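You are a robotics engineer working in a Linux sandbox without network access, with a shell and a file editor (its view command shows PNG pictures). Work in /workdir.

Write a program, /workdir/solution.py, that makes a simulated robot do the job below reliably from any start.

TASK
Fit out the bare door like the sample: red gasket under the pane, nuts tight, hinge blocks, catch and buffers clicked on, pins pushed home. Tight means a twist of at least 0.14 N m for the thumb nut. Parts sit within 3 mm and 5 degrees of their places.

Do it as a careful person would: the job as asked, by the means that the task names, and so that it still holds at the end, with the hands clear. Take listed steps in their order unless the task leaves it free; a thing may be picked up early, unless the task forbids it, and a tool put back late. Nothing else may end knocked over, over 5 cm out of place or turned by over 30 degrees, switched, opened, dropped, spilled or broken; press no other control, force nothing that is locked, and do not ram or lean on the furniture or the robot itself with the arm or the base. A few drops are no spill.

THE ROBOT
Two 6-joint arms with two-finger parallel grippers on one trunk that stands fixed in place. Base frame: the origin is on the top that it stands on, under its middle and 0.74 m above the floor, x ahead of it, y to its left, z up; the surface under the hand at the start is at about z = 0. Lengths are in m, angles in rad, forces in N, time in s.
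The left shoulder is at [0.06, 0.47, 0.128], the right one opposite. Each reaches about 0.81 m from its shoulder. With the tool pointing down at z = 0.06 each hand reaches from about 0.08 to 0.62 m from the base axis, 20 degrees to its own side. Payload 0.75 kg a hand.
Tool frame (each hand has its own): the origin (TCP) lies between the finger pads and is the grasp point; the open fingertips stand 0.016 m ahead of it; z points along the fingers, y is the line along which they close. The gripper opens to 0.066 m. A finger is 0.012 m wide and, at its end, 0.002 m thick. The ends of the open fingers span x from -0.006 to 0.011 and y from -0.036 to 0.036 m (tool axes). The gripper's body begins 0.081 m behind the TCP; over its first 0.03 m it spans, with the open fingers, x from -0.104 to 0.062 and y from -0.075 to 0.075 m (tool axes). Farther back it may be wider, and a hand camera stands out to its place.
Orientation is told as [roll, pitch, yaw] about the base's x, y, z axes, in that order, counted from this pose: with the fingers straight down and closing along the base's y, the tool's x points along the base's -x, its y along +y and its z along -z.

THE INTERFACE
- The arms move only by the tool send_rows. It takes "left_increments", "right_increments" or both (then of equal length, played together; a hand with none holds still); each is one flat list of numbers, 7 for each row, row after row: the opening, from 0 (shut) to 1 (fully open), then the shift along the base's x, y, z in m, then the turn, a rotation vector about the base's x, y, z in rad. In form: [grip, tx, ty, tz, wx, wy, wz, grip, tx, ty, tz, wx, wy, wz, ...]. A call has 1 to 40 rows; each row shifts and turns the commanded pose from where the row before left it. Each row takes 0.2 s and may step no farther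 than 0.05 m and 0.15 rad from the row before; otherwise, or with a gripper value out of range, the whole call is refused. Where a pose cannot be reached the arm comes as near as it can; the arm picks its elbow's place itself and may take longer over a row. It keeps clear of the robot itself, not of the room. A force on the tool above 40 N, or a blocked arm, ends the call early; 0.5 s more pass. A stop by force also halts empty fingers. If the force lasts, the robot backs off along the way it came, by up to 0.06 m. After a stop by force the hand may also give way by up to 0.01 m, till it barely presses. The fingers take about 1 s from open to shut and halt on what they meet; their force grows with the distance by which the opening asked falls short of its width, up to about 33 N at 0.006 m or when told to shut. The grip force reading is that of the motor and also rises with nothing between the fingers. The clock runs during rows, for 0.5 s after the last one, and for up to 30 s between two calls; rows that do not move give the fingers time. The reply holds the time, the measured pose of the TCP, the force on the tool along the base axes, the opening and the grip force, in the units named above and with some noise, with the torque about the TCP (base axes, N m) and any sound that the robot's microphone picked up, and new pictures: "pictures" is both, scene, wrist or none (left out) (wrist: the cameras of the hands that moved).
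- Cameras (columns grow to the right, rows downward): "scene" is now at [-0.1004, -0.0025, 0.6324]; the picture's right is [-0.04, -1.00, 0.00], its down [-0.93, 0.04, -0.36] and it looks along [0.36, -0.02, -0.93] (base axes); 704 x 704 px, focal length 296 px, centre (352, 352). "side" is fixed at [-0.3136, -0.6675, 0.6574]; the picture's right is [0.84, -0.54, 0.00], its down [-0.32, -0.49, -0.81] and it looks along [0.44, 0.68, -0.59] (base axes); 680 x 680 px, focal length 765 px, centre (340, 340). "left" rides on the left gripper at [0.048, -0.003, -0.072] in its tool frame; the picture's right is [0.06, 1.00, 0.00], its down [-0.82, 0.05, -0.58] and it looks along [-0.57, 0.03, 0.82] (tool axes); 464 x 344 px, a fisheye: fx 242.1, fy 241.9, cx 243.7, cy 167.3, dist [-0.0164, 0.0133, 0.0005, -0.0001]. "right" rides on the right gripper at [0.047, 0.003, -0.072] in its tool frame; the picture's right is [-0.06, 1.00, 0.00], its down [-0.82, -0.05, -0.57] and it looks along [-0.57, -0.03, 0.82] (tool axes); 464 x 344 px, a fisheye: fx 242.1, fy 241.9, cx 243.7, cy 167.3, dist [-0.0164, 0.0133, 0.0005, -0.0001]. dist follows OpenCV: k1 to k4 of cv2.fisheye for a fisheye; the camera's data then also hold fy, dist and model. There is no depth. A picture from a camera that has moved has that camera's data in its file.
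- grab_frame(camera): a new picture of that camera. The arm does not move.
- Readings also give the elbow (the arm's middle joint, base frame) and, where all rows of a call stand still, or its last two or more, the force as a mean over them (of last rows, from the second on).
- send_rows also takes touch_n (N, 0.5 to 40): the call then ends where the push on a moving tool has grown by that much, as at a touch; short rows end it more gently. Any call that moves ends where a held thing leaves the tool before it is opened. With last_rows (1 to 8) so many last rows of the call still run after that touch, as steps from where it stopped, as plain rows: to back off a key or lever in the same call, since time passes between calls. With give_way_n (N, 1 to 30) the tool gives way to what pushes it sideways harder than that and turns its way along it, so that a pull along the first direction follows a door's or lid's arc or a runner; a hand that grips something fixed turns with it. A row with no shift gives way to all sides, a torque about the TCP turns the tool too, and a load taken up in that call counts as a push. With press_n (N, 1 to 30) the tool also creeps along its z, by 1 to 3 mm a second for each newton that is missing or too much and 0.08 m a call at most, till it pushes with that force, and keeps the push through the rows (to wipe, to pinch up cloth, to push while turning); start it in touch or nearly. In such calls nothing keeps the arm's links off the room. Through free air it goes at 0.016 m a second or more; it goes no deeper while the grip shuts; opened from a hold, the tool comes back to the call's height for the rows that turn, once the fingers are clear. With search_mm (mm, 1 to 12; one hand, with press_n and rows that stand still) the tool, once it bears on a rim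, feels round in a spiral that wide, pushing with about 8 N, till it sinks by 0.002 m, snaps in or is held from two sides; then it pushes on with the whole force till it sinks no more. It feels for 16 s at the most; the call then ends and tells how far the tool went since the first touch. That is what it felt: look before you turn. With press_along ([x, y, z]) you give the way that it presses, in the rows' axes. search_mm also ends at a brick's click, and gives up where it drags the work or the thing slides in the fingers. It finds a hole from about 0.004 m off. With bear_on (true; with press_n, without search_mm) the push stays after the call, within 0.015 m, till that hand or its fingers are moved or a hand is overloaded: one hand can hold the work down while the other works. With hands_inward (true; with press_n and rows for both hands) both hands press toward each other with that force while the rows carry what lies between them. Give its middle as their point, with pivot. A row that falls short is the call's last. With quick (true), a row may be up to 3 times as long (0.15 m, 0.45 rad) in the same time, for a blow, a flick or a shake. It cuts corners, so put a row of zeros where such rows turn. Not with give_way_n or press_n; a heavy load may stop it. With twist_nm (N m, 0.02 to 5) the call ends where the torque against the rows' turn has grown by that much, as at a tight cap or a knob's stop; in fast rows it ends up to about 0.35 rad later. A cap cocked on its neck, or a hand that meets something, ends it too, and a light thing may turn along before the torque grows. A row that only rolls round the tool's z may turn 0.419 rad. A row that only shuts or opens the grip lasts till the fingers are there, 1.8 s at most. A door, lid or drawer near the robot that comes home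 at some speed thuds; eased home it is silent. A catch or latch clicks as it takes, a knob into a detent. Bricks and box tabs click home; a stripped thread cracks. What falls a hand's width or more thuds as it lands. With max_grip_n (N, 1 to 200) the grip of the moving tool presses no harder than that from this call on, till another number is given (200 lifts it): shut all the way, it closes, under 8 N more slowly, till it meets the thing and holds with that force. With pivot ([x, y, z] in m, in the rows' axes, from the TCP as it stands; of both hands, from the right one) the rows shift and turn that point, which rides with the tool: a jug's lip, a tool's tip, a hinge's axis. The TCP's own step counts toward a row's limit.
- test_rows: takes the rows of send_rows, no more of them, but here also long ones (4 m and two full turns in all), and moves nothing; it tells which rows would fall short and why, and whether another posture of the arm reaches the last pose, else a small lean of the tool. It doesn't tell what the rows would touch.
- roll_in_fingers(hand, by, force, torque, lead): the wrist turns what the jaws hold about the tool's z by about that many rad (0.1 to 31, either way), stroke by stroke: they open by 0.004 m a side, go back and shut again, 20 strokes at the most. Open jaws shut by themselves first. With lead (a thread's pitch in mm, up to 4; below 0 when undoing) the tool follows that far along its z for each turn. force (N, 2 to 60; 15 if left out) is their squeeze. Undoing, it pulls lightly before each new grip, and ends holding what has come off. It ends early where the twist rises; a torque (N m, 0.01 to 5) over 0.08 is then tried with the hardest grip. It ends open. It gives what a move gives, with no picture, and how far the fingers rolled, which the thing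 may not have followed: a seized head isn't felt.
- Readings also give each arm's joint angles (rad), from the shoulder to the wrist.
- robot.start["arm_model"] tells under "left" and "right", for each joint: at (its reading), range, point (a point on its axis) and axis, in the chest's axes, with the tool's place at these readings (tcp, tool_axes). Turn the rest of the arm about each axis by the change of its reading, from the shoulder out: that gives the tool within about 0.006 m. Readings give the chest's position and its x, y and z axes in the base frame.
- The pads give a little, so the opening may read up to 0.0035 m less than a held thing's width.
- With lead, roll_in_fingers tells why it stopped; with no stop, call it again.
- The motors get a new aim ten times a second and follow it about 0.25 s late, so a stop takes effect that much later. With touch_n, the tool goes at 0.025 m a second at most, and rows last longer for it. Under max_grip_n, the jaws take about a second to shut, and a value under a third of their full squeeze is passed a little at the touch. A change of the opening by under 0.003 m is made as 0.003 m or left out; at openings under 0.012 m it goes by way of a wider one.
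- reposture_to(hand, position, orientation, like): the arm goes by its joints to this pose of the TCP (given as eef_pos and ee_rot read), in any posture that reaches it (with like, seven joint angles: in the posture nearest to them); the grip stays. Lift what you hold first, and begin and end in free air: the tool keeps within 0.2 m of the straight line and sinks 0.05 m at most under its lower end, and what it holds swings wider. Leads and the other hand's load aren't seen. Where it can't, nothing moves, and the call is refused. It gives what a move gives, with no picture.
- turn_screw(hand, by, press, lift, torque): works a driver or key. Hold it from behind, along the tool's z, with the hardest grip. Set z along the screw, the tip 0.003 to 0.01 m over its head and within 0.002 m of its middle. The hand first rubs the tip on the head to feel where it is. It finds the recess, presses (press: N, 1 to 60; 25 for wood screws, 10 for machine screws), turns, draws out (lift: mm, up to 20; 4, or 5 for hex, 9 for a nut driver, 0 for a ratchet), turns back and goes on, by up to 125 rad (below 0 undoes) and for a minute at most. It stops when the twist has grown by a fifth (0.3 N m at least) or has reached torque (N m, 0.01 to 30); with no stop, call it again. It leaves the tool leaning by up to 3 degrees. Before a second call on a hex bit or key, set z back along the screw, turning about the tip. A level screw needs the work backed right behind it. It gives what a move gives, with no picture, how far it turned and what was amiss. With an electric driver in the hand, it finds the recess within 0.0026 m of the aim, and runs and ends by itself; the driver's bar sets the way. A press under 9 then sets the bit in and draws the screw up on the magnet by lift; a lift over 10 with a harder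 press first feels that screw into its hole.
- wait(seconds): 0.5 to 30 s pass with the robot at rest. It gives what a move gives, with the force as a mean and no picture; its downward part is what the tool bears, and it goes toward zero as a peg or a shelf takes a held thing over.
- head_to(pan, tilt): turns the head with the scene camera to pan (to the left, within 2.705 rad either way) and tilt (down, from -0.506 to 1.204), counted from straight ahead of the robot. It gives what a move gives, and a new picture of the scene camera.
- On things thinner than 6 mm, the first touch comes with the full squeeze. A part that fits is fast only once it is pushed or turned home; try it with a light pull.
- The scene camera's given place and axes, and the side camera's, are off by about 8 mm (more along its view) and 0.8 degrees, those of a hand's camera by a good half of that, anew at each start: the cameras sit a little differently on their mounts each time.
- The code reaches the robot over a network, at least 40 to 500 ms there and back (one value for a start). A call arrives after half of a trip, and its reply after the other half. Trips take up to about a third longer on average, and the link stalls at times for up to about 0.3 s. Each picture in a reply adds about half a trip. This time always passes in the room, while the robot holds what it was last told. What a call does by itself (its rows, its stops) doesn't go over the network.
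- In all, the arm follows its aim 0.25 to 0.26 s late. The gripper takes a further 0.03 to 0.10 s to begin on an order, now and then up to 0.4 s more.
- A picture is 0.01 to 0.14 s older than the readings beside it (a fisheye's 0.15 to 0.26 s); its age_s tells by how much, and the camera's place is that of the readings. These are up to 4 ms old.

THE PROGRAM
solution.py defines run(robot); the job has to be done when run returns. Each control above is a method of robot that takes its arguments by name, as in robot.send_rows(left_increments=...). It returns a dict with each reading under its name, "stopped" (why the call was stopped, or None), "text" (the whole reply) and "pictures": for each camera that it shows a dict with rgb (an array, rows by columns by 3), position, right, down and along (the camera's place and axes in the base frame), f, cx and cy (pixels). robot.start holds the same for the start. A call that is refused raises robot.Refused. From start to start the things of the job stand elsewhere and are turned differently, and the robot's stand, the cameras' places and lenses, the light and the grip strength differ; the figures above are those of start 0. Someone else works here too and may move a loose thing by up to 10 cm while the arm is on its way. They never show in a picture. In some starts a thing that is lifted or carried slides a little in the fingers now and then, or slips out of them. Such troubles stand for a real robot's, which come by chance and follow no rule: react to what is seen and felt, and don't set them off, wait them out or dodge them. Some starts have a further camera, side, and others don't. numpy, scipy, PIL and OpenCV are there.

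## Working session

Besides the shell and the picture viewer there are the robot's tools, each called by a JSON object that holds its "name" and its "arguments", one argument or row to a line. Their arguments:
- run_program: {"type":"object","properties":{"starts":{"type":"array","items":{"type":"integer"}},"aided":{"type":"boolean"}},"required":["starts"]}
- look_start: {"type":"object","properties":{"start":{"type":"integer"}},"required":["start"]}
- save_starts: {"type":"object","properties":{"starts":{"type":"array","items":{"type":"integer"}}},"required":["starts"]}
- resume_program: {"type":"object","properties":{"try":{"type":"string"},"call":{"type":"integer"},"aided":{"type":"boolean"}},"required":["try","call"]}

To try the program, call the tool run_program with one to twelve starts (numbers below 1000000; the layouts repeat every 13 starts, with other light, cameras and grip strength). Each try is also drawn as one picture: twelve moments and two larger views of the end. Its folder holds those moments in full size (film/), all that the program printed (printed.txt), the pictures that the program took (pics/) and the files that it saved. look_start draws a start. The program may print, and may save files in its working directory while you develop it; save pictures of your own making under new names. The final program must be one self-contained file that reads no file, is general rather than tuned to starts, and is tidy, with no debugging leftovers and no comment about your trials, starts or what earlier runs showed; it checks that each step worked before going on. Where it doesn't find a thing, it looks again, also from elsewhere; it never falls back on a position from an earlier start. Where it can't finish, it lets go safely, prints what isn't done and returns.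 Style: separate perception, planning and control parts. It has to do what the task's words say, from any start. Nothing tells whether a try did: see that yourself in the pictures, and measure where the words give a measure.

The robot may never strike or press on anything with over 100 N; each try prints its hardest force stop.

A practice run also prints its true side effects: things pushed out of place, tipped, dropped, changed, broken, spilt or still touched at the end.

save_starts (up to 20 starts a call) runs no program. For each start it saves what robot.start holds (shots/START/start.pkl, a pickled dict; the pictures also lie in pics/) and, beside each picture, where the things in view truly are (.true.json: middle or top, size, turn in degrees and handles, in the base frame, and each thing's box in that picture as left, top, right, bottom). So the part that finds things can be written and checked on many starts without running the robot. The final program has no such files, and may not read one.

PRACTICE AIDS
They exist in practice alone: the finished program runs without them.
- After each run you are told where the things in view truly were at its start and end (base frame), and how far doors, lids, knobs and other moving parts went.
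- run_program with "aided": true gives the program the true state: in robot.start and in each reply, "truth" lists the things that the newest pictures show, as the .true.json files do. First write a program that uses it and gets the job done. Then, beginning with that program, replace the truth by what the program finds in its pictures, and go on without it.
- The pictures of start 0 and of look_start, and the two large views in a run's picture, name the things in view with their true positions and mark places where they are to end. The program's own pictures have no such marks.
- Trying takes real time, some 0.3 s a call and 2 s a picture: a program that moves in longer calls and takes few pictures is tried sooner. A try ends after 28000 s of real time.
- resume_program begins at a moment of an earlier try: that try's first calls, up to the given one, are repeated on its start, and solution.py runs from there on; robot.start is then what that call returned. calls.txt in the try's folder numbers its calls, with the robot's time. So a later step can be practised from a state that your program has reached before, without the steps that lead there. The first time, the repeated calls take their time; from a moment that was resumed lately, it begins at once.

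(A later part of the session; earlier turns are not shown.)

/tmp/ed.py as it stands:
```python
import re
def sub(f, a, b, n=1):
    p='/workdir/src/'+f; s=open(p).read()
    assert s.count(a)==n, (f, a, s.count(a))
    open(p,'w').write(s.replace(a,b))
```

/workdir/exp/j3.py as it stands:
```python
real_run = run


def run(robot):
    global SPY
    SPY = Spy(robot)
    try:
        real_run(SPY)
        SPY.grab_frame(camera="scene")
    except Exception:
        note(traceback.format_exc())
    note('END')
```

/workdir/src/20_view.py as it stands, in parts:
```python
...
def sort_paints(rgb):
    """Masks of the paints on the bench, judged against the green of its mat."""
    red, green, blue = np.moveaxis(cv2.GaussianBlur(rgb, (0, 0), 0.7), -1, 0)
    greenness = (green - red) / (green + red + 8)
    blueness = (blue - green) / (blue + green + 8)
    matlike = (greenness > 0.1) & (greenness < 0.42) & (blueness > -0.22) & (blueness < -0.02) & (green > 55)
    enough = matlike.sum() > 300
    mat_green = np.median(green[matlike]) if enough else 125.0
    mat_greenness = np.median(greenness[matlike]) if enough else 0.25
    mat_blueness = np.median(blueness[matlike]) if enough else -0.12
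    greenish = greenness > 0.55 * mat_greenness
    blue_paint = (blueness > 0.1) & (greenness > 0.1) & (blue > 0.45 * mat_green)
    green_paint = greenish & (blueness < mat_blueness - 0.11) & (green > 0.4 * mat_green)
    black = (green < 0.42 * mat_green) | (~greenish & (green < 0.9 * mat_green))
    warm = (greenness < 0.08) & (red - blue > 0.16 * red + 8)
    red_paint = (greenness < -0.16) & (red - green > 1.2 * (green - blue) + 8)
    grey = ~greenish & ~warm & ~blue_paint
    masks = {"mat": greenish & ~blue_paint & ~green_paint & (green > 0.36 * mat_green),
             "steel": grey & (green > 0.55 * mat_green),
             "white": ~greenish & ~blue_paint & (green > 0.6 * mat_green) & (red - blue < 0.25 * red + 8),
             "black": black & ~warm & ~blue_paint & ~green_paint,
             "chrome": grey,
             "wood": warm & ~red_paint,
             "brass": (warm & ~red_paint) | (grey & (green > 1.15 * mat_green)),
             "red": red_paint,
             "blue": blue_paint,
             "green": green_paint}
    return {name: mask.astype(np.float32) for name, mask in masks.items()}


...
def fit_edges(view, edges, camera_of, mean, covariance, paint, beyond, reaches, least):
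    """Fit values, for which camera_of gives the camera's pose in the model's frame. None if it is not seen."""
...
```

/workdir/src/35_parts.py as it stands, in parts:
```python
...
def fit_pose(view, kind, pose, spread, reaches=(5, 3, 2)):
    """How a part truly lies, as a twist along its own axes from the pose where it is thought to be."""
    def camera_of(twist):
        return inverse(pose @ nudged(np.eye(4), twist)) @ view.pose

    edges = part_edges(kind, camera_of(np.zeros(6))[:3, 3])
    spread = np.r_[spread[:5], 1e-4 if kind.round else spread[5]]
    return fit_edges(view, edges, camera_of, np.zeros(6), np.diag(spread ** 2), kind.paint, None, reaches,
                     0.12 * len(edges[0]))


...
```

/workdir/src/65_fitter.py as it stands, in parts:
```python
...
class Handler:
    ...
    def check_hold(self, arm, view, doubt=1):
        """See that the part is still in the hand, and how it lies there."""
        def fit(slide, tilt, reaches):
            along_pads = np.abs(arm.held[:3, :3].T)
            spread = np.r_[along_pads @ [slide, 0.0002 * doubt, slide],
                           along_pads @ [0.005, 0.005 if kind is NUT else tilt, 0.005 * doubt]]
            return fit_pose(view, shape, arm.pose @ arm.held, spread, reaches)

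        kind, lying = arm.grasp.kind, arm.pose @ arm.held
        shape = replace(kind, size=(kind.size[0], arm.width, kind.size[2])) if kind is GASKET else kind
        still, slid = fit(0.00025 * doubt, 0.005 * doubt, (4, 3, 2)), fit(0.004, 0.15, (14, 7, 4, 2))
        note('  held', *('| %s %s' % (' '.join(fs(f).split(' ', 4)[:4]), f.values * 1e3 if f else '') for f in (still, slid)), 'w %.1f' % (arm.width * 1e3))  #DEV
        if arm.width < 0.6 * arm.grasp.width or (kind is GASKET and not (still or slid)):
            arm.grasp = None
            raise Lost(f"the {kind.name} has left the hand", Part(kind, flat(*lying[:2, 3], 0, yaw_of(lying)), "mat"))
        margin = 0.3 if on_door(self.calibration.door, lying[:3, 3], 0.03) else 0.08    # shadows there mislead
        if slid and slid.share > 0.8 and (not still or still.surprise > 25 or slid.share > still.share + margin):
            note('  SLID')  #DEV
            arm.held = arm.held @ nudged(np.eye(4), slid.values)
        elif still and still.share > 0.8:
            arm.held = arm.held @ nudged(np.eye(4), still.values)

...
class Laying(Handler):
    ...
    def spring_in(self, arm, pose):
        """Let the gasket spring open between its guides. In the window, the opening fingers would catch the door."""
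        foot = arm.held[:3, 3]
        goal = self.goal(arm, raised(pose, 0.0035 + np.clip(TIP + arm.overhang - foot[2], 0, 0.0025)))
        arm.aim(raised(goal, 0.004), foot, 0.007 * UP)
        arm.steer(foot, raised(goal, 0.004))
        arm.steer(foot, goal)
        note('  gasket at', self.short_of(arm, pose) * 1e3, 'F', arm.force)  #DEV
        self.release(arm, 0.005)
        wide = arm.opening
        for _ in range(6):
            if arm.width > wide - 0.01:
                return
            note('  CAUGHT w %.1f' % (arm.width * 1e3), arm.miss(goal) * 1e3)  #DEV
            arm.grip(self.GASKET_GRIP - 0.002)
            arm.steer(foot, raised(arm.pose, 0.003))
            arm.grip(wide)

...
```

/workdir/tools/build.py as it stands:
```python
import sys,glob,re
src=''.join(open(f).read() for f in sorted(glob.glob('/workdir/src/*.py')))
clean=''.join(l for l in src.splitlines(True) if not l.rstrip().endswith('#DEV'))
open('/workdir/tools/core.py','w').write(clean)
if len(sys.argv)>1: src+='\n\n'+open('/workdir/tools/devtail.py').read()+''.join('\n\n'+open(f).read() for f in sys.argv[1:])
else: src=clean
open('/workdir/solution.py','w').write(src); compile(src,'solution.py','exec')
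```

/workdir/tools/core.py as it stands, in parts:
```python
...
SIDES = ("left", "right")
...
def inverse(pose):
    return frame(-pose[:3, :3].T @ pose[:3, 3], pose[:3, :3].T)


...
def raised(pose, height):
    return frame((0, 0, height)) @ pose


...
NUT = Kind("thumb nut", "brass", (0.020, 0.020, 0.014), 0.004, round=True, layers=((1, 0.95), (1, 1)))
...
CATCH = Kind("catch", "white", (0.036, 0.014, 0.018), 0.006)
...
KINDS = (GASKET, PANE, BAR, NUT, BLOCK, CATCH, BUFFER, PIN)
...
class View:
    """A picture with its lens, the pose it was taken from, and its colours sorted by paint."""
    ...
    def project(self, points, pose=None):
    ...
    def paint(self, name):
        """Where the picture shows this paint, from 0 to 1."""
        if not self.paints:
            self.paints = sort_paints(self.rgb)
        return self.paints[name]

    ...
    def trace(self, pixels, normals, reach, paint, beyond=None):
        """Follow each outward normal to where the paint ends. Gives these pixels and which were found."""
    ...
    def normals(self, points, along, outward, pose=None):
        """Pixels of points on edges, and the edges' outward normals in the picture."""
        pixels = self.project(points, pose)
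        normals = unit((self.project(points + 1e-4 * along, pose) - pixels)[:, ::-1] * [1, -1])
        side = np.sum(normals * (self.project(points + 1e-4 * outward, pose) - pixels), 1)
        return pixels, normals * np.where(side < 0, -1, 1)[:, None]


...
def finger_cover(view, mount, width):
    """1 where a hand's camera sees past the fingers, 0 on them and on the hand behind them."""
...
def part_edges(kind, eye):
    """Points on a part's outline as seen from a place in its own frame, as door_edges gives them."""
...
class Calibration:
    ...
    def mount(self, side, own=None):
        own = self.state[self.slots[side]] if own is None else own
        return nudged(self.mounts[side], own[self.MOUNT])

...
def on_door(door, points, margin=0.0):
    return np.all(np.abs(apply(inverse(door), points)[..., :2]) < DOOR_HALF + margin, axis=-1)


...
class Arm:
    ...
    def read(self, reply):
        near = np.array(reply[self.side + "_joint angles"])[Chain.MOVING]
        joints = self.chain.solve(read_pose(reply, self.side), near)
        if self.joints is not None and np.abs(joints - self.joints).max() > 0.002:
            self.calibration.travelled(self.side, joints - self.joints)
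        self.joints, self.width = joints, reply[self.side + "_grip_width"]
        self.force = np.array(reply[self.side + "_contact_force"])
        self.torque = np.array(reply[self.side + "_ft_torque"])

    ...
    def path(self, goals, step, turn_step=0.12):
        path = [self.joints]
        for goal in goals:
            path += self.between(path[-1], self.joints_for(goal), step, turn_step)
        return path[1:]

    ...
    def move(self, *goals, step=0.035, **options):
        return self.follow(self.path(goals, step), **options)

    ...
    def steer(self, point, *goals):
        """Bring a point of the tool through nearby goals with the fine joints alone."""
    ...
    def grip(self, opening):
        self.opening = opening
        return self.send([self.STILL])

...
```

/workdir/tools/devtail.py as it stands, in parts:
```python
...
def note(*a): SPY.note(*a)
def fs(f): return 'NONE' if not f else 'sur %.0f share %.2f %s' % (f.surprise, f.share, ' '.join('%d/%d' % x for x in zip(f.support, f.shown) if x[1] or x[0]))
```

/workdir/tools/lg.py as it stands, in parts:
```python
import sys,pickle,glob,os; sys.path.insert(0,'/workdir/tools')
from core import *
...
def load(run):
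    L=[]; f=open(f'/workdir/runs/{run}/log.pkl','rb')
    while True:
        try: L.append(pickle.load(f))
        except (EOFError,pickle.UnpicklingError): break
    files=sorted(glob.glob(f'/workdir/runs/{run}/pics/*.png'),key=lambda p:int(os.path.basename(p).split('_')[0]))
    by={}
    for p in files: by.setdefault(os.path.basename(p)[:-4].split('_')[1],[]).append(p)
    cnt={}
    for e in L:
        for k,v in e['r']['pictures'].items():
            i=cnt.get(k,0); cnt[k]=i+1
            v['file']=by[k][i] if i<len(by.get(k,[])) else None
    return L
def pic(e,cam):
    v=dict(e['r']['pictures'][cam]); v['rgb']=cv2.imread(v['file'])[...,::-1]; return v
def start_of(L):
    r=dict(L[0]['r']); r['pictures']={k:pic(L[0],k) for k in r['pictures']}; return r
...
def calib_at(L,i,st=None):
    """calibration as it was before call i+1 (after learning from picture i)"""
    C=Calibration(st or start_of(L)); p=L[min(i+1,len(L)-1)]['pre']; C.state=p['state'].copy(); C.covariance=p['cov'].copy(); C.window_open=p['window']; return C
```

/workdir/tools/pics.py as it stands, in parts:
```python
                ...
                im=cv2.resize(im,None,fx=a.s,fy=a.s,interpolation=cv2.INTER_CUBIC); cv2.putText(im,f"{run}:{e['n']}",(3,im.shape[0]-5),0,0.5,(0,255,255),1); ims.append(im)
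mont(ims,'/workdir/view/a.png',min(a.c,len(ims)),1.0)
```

```bash
cd /workdir && cat > tools/held.py <<'EOF'
"""held.py run:n,n ...  draws the held part's model over the picture"""
import sys; sys.path.insert(0,'/workdir/tools')
from lg import *
ims=[]
for a in sys.argv[1:]:
    run,ns=a.split(':'); L=load(run.replace('_','_start')); st=start_of(L)
    for n in map(int,ns.split(',')):
        i=[k for k,e in enumerate(L) if e['n']==n][0]; e=L[i]; side=list(e['r']['pictures'])[0]
        C=calib_at(L,i,st); name,held=e['pre']['held'][side]; kind=[k for k in KINDS if k.name==name][0]
        v=View(pic(e,side)); v.pose=C.mount(side); v.clear=finger_cover(v,C.mount(side),e['r'][side+'_grip_width'])
        S=4; c=v.project(held[:3,3]).astype(int); x0,y0=c[0]-75,c[1]-75
        out=[]
        for img in (v.rgb[...,::-1], np.dstack([v.paint(kind.paint)*255]*2+[v.clear*100])):
            im=cv2.resize(np.ascontiguousarray(img[y0:y0+120,x0:x0+150]).astype(np.uint8),None,fx=S,fy=S,interpolation=cv2.INTER_CUBIC)
            pts,al,ow,g=part_edges(kind,(inverse(held)@v.pose)[:3,3]); px,nm=v.normals(pts,al,ow,inverse(held)@v.pose)
            f,seen=v.trace(px,nm,4,kind.paint)
            for p in px: cv2.circle(im,tuple(((p-[x0,y0]+.5)*S).astype(int).tolist()),1,(0,0,255),-1)
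            for p in f[seen]: cv2.circle(im,tuple(((p-[x0,y0]+.5)*S).astype(int).tolist()),1,(255,0,255),-1)
            cv2.putText(im,f'{run}:{n}',(3,15),0,0.5,(0,255,255)); out.append(cv2.resize(im,None,fx=0.7,fy=0.7,interpolation=cv2.INTER_AREA))
        ims.append(np.vstack(out))
cv2.imwrite('/workdir/view/a.png',np.hstack(ims))
EOF
./py tools/held.py 015_38:127 015_31:131,134,135
```

```text
(no output)
```

View /workdir/view/a.png

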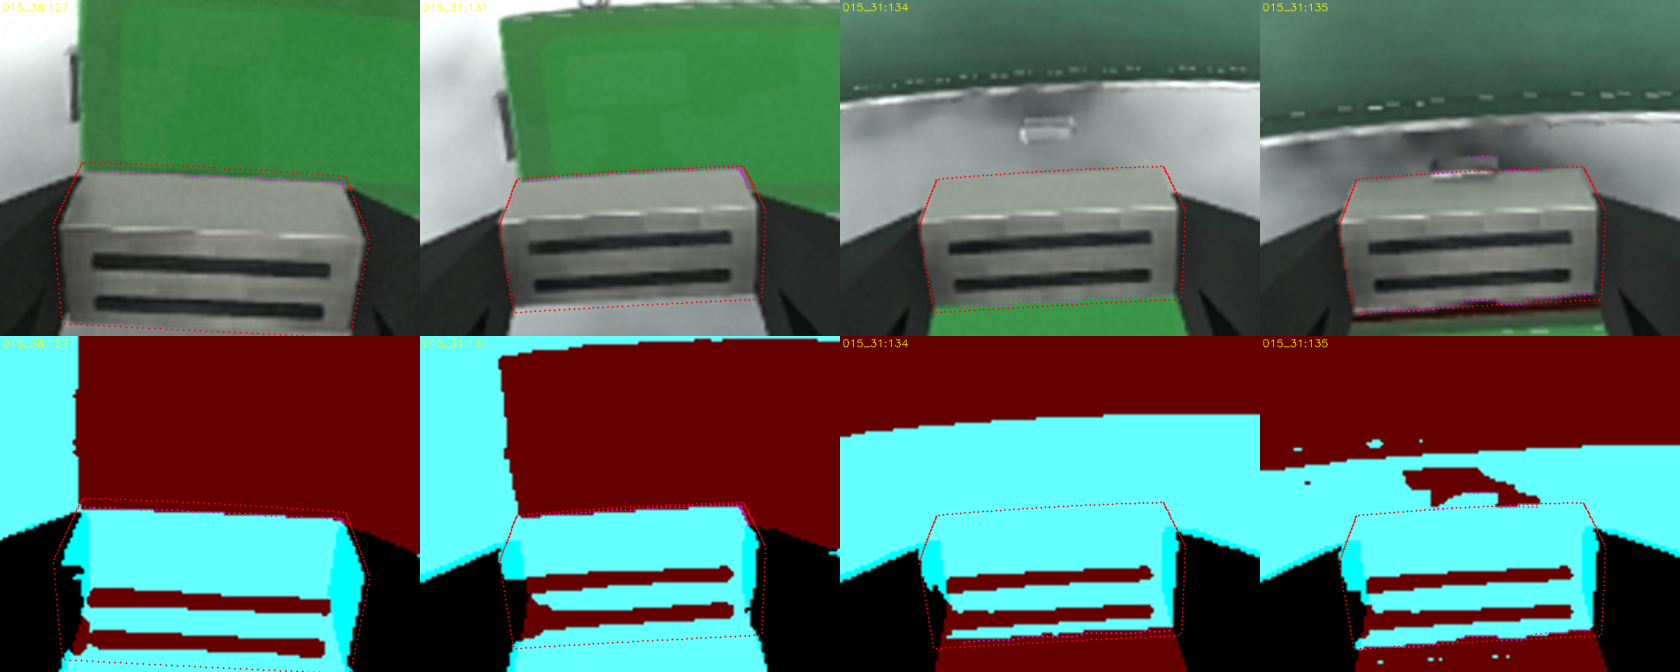

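```bash
cd /workdir && for f in runs/01[0-9]_start*/notes.txt; do grep -H -B1 "SLID" $f | grep held | cut -c1-200; done; cat > /tmp/e3.py <<'EOF'
import sys; sys.path.insert(0,'/tmp')
from ed import sub
sub('20_view.py', '''             "chrome": grey,
''','''             "chrome": grey,
             "colour": ~grey,
''')
sub('35_parts.py', '''    return fit_edges(view, edges, camera_of, np.zeros(6), np.diag(spread ** 2), kind.paint, None, reaches,
''','''    beyond = "colour" if kind is CATCH else None    # its dark magnet strips are no edges
    return fit_edges(view, edges, camera_of, np.zeros(6), np.diag(spread ** 2), kind.paint, beyond, reaches,
''')
sub('65_fitter.py', '''        for _ in range(6):
            if arm.width > wide - 0.01:
                return
''','''        for rise in (0.003, 0.006, 0.009, 0.012):
            if arm.width > wide - 0.01:
                return
''')
sub('65_fitter.py', '''            arm.steer(foot, raised(arm.pose, 0.003))
            arm.grip(wide)''','''            arm.move(raised(goal, rise), step=0.003)
            arm.grip(wide)''')
EOF
python3 /tmp/e3.py; python3 tools/build.py exp/j3.py; cat > tools/refit.py <<'EOF'
"""refit.py run ... : redo the held fits of logged pictures with the current code"""
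import sys; sys.path.insert(0,'/workdir/tools')
from lg import *
names=sys.argv[1].split(',')
def fs(f): return 'NONE' if not f else 'sur %.0f share %.2f %s'%(f.surprise,f.share,f.values*1e3)
for run in sys.argv[2:]:
    L=load(run.replace('_','_start')); st=start_of(L)
    for i,e in enumerate(L):
        for side in e['r']['pictures']:
            if side in SIDES and e.get('pre') and e['pre']['held'][side] and any(n in e['pre']['held'][side][0] for n in names):
                C=calib_at(L,i,st); name,held=e['pre']['held'][side]; kind=[k for k in KINDS if k.name==name][0]
                v=View(pic(e,side)); v.pose=C.mount(side); v.clear=finger_cover(v,C.mount(side),e['r'][side+'_grip_width'])
                def fit(slide,tilt,reaches,doubt=1):
                    A=np.abs(held[:3,:3].T)
                    return fit_pose(v,kind,held,np.r_[A@[slide,0.0002*doubt,slide],A@[0.005,0.005 if kind is NUT else tilt,0.005*doubt]],reaches)
                print(run,e['n'],name,'|',fs(fit(0.00025,0.005,(4,3,2))),'|',fs(fit(0.004,0.15,(14,7,4,2))))
EOF
./py tools/refit.py catch 015_31 015_38 013_32 012_26
```

```text
runs/010_start1/notes.txt-[111 208s]   held | ['sur', '6', 'share', '0.41'] [ -0.1   0.1  -1.5  -0.1  24.1 -34.1] | ['sur', '12', 'share', '1.00'] [ -3.8  -0.4  -0.8  10.1 472.0  10.6] w 18.7
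runs/010_start1/notes.txt-[221 426s]   held | ['sur', '0', 'share', '0.75'] [-0.1  0.1 -0.1 -0.8 -0.6 -0.0] | ['sur', '2', 'share', '1.03'] [  -0.7    0.1    3.2   -0.5 -171.4   -0.0] w 18.4
runs/010_start2/notes.txt-[157 263s]   held | ['sur', '2', 'share', '0.50'] [-0.3  0.1 -0.2 -0.5 -1.4  0.0] | ['sur', '3', 'share', '0.81'] [   0.7    0.1    1.3   -0.9 -254.8   -0.0] w 18.4
runs/010_start2/notes.txt-[190 310s]   held | ['sur', '1', 'share', '0.74'] [-0.2  0.1 -0.1  1.1 -1.3 -0.0] | ['sur', '4', 'share', '0.92'] [   0.8    0.3    1.6   -1.3 -237.3   -0.0] w 18.5
runs/010_start3/notes.txt-[142 225s]   held | ['sur', '39', 'share', '0.53'] [-0.0 -0.6 -0.3 -0.7 26.9 -5.9] | ['sur', '25', 'share', '0.94'] [13.2 -0.7 -0.4  5.6 70.3 -0.5] w 45.2
runs/010_start3/notes.txt-[158 246s]   held | ['sur', '2', 'share', '0.62'] [-0.0  0.1 -0.2  0.1  3.0  2.4] | ['sur', '6', 'share', '0.92'] [ 9.5  0.2 -2.9 -0.5 -5.5  2.7] w 45.2
runs/010_start4/notes.txt-[134 233s]   held | ['sur', '0', 'share', '0.80'] [-0.0  0.0 -0.0  0.6  0.3  0.9] | ['sur', '4', 'share', '0.95'] [-2.8  0.1  6.9  2.4 47.5 -1.5] w 17.4
runs/010_start4/notes.txt-[140 241s]   held | ['sur', '2', 'share', '0.72'] [-0.2  0.1 -0.2  3.1  0.2  0.7] | ['sur', '4', 'share', '0.96'] [  3.0  -0.0  -7.3   2.8 -32.1   0.8] w 17.4
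runs/011_start2/notes.txt-[108 186s]   held | sur 25 share 0.89 [ -0.5  -0.5   0.4   2.4  14.9 -11.8] | sur 11 share 0.88 [ -2.0  -0.5  -0.5   2.4  14.8 -11.8] w 19.0
runs/011_start20/notes.txt-[344 563s]   held | NONE  | sur 2 share 1.00 [ 2.0 -0.1  4.5  0.3  0.0  0.0] w 18.5
runs/011_start20/notes.txt-[412 642s]   held | NONE  | sur 1 share 0.83 [ 0.8 -0.0  3.6  0.2  0.1  0.0] w 18.5
runs/011_start20/notes.txt-[566 825s]   held | NONE  | sur 3 share 0.83 [ 3.7 -0.1  5.4  0.5  0.0  0.0] w 18.5
runs/011_start22/notes.txt-[91 169s]   held | sur 106 share 0.50 [ -0.1  -0.3  -0.3   0.3 205.6  10.4] | sur 9 share 0.94 [ -2.4   0.1  -1.2  14.7 360.4  17.4] w 19.0
runs/011_start24/notes.txt-[109 204s]   held | sur 49 share 0.43 [ 0.0 -0.5 -0.1  3.4  5.0 40.5] | sur 21 share 0.88 [ -2.8  -0.2  -0.4  -6.6 404.7 -20.5] w 18.9
runs/011_start27/notes.txt-[138 270s]   held | sur 3 share 0.42 [-0.0  0.3 -1.4 -0.4 25.8 -5.2] | sur 13 share 0.94 [ -3.5  -0.2   0.0  11.4 440.1  32.4] w 18.9
runs/012_start27/notes.txt-[940 1619s]   held | sur 25 share 0.95 [ 0.9 -0.0 -0.7  1.1 12.0  1.0] | sur 1 share 0.97 [-0.7 -0.0 -3.3  0.4 38.0 -0.7] w 17.4
runs/015_start38/notes.txt-[106 173s]   held | sur 3 share 1.00 [  0.7   0.2   0.3  -2.9  28.6 -14.2] | sur 2 share 1.10 [ -0.8   0.1   2.9  -4.9 107.6 -18.2] w 12.9
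runs/015_start38/notes.txt-[127 209s]   held | sur 1 share 0.49 [-0.3 -1.0  0.4  1.0  0.2  6.9] | sur 3 share 0.92 [  0.0   1.3   5.3 119.6  -3.1   5.0] w 34.7
runs/015_start38/notes.txt-[200 296s]   held | sur 6 share 0.37 [ 0.0  0.5 -0.5 -1.6 -0.8 -0.7] | sur 8 share 0.90 [  -0.0   -6.8   -2.9 -345.7   -1.4   -2.5] w 34.7
015_31 111 catch | sur 32 share 1.00 [ 1.5 -0.4  0.1  6.0  7.3  5.0] | sur 6 share 1.01 [ 1.2 -0.4 -0.3  6.0 43.5  6.0]
015_31 114 catch | sur 2 share 0.98 [ 0.1  0.1 -0.2 -0.4  4.0  4.9] | sur 1 share 0.94 [ 0.4  0.1 -1.9 -0.8  4.2  5.0]
015_31 115 catch | sur 1 share 0.98 [ 0.0 -0.0 -0.2  0.2  3.5 -1.4] | sur 0 share 0.94 [ 0.3 -0.0 -1.6 -0.3  4.5 -0.9]
015_31 131 catch | sur 2 share 0.48 [-0.2 -0.1 -0.0  0.3  0.2  2.8] | sur 1 share 0.49 [-0.0 -1.3 -2.8 19.9  1.0  3.0]
015_31 134 catch | sur 2 share 0.32 [-0.0  0.3 -0.2 -1.5  0.3  0.6] | sur 0 share 0.32 [  0.0   0.6  -0.3 -10.7  -0.6  -1.1]
015_31 135 catch | sur 5 share 0.29 [-0.0  0.0 -0.0 -0.2  5.6  9.3] | sur 8 share 0.34 [ 0.0  0.2  0.0 -4.3  7.4 12.3]
015_38 106 catch | sur 17 share 0.96 [  1.0   0.2   0.1  -4.1   5.5 -11.1] | sur 8 share 1.04 [ -0.7   0.1   2.7  -3.8 103.5 -16.0]
015_38 109 catch | sur 4 share 0.98 [ 0.0  0.0 -0.3  4.1 -6.8 -0.8] | sur 1 share 0.94 [  0.7   0.1  -2.8  -1.1 -28.8   1.0]
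015_38 110 catch | sur 3 share 0.98 [ 0.0  0.1 -0.4  0.8 -5.0  1.3] | sur 1 share 0.94 [  0.8   0.1  -3.0  -3.3 -24.1   3.7]
015_38 127 catch | sur 6 share 0.49 [-0.0 -0.5  0.2  0.5  2.0  4.3] | sur 3 share 0.92 [  0.0   1.3   5.3 116.1  -1.2   3.1]
015_38 130 catch | NONE | sur 1 share 0.29 [ -0.0   2.2  -2.1 -30.5   1.5   1.5]
015_38 131 catch | NONE | sur 2 share 0.37 [ -0.0   2.3  -2.2 -31.4   5.5   5.2]
015_38 137 catch | NONE | sur 1 share 0.39 [  0.0   1.9  -1.8 -25.7  -1.5  -1.4]
015_38 164 catch | NONE | sur 1 share 0.31 [  0.0   1.8  -1.9 -23.7  -1.9  -1.7]
015_38 183 catch | NONE | NONE
015_38 200 catch | NONE | sur 7 share 1.00 [-0.0  2.2  8.7 47.3 -9.9 -2.3]
015_38 205 catch | NONE | NONE
015_38 206 catch | NONE | NONE
015_38 212 catch | NONE | NONE
013_32 807 catch | sur 3 share 0.65 [-0.1 -0.3  0.1  0.1 -1.6 -4.1] | sur 1 share 0.66 [ -0.0  -0.7   1.0 -94.9  -1.6  -4.1]
013_32 810 catch | sur 0 share 0.41 [-0.0 -0.1  0.1  0.5 -0.4 -0.6] | sur 0 share 0.41 [-0.0 -0.2  0.1  3.0 -0.3 -0.5]
013_32 811 catch | sur 0 share 0.40 [-0.0 -0.1  0.0  0.4 -1.5 -2.5] | sur 0 share 0.40 [-0.0 -0.1  0.1  1.9 -1.6 -2.5]
013_32 816 catch | sur 0 share 0.41 [-0.0 -0.1  0.1  0.5 -1.5 -2.5] | sur 11 share 0.72 [  0.0   8.0   8.2 256.0  -2.0  -0.3]
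012_26 594 catch | sur 1 share 0.98 [ 0.2  0.3 -0.1 -1.3  0.9 -0.0] | sur 0 share 0.98 [ 0.1  0.5 -1.3  2.6  0.5 -0.0]
012_26 596 catch | sur 1 share 0.80 [-0.0 -0.1 -0.0  3.0  1.7  4.7] | sur 1 share 0.81 [-0.1  0.6 -2.0 49.7 -0.1  5.4]
012_26 597 catch | sur 0 share 1.00 [-0.0  0.0 -0.0  2.3  2.4  2.1] | sur 0 share 0.99 [-0.1  0.5 -1.8 35.9  0.4  1.7]
012_26 670 catch | sur 1 share 0.47 [ 0.1 -0.2  0.0 -0.8  1.2  0.9] | sur 1 share 0.49 [  0.0  -1.2  -0.9 -86.0   0.3   1.7]
012_26 673 catch | sur 1 share 0.30 [-0.0  0.2 -0.1 -1.2  0.6  1.0] | sur 0 share 0.29 [-0.0  0.4 -0.3 -8.2 -0.1 -0.1]
012_26 674 catch | sur 2 share 0.33 [-0.0  0.2 -0.1 -1.2  1.8  3.0] | sur 0 share 0.32 [-0.0  0.4 -0.2 -7.7  1.7  2.8]
```

```bash
cd /workdir && cat > /tmp/e4.py <<'EOF'
import sys; sys.path.insert(0,'/tmp')
from ed import sub
sub('65_fitter.py', '''        margin = 0.3 if on_door(self.calibration.door, lying[:3, 3], 0.03) else 0.08    # shadows there mislead
''','''        margin = 0.08
        if on_door(self.calibration.door, lying[:3, 3], 0.03):  # shadows there mislead, and it is as pale as the catch
            margin = np.inf if kind is CATCH else 0.3
''')
EOF
python3 /tmp/e4.py; python3 tools/build.py exp/j3.py; cp -r src old/src_016
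```

```text
(no output)
```

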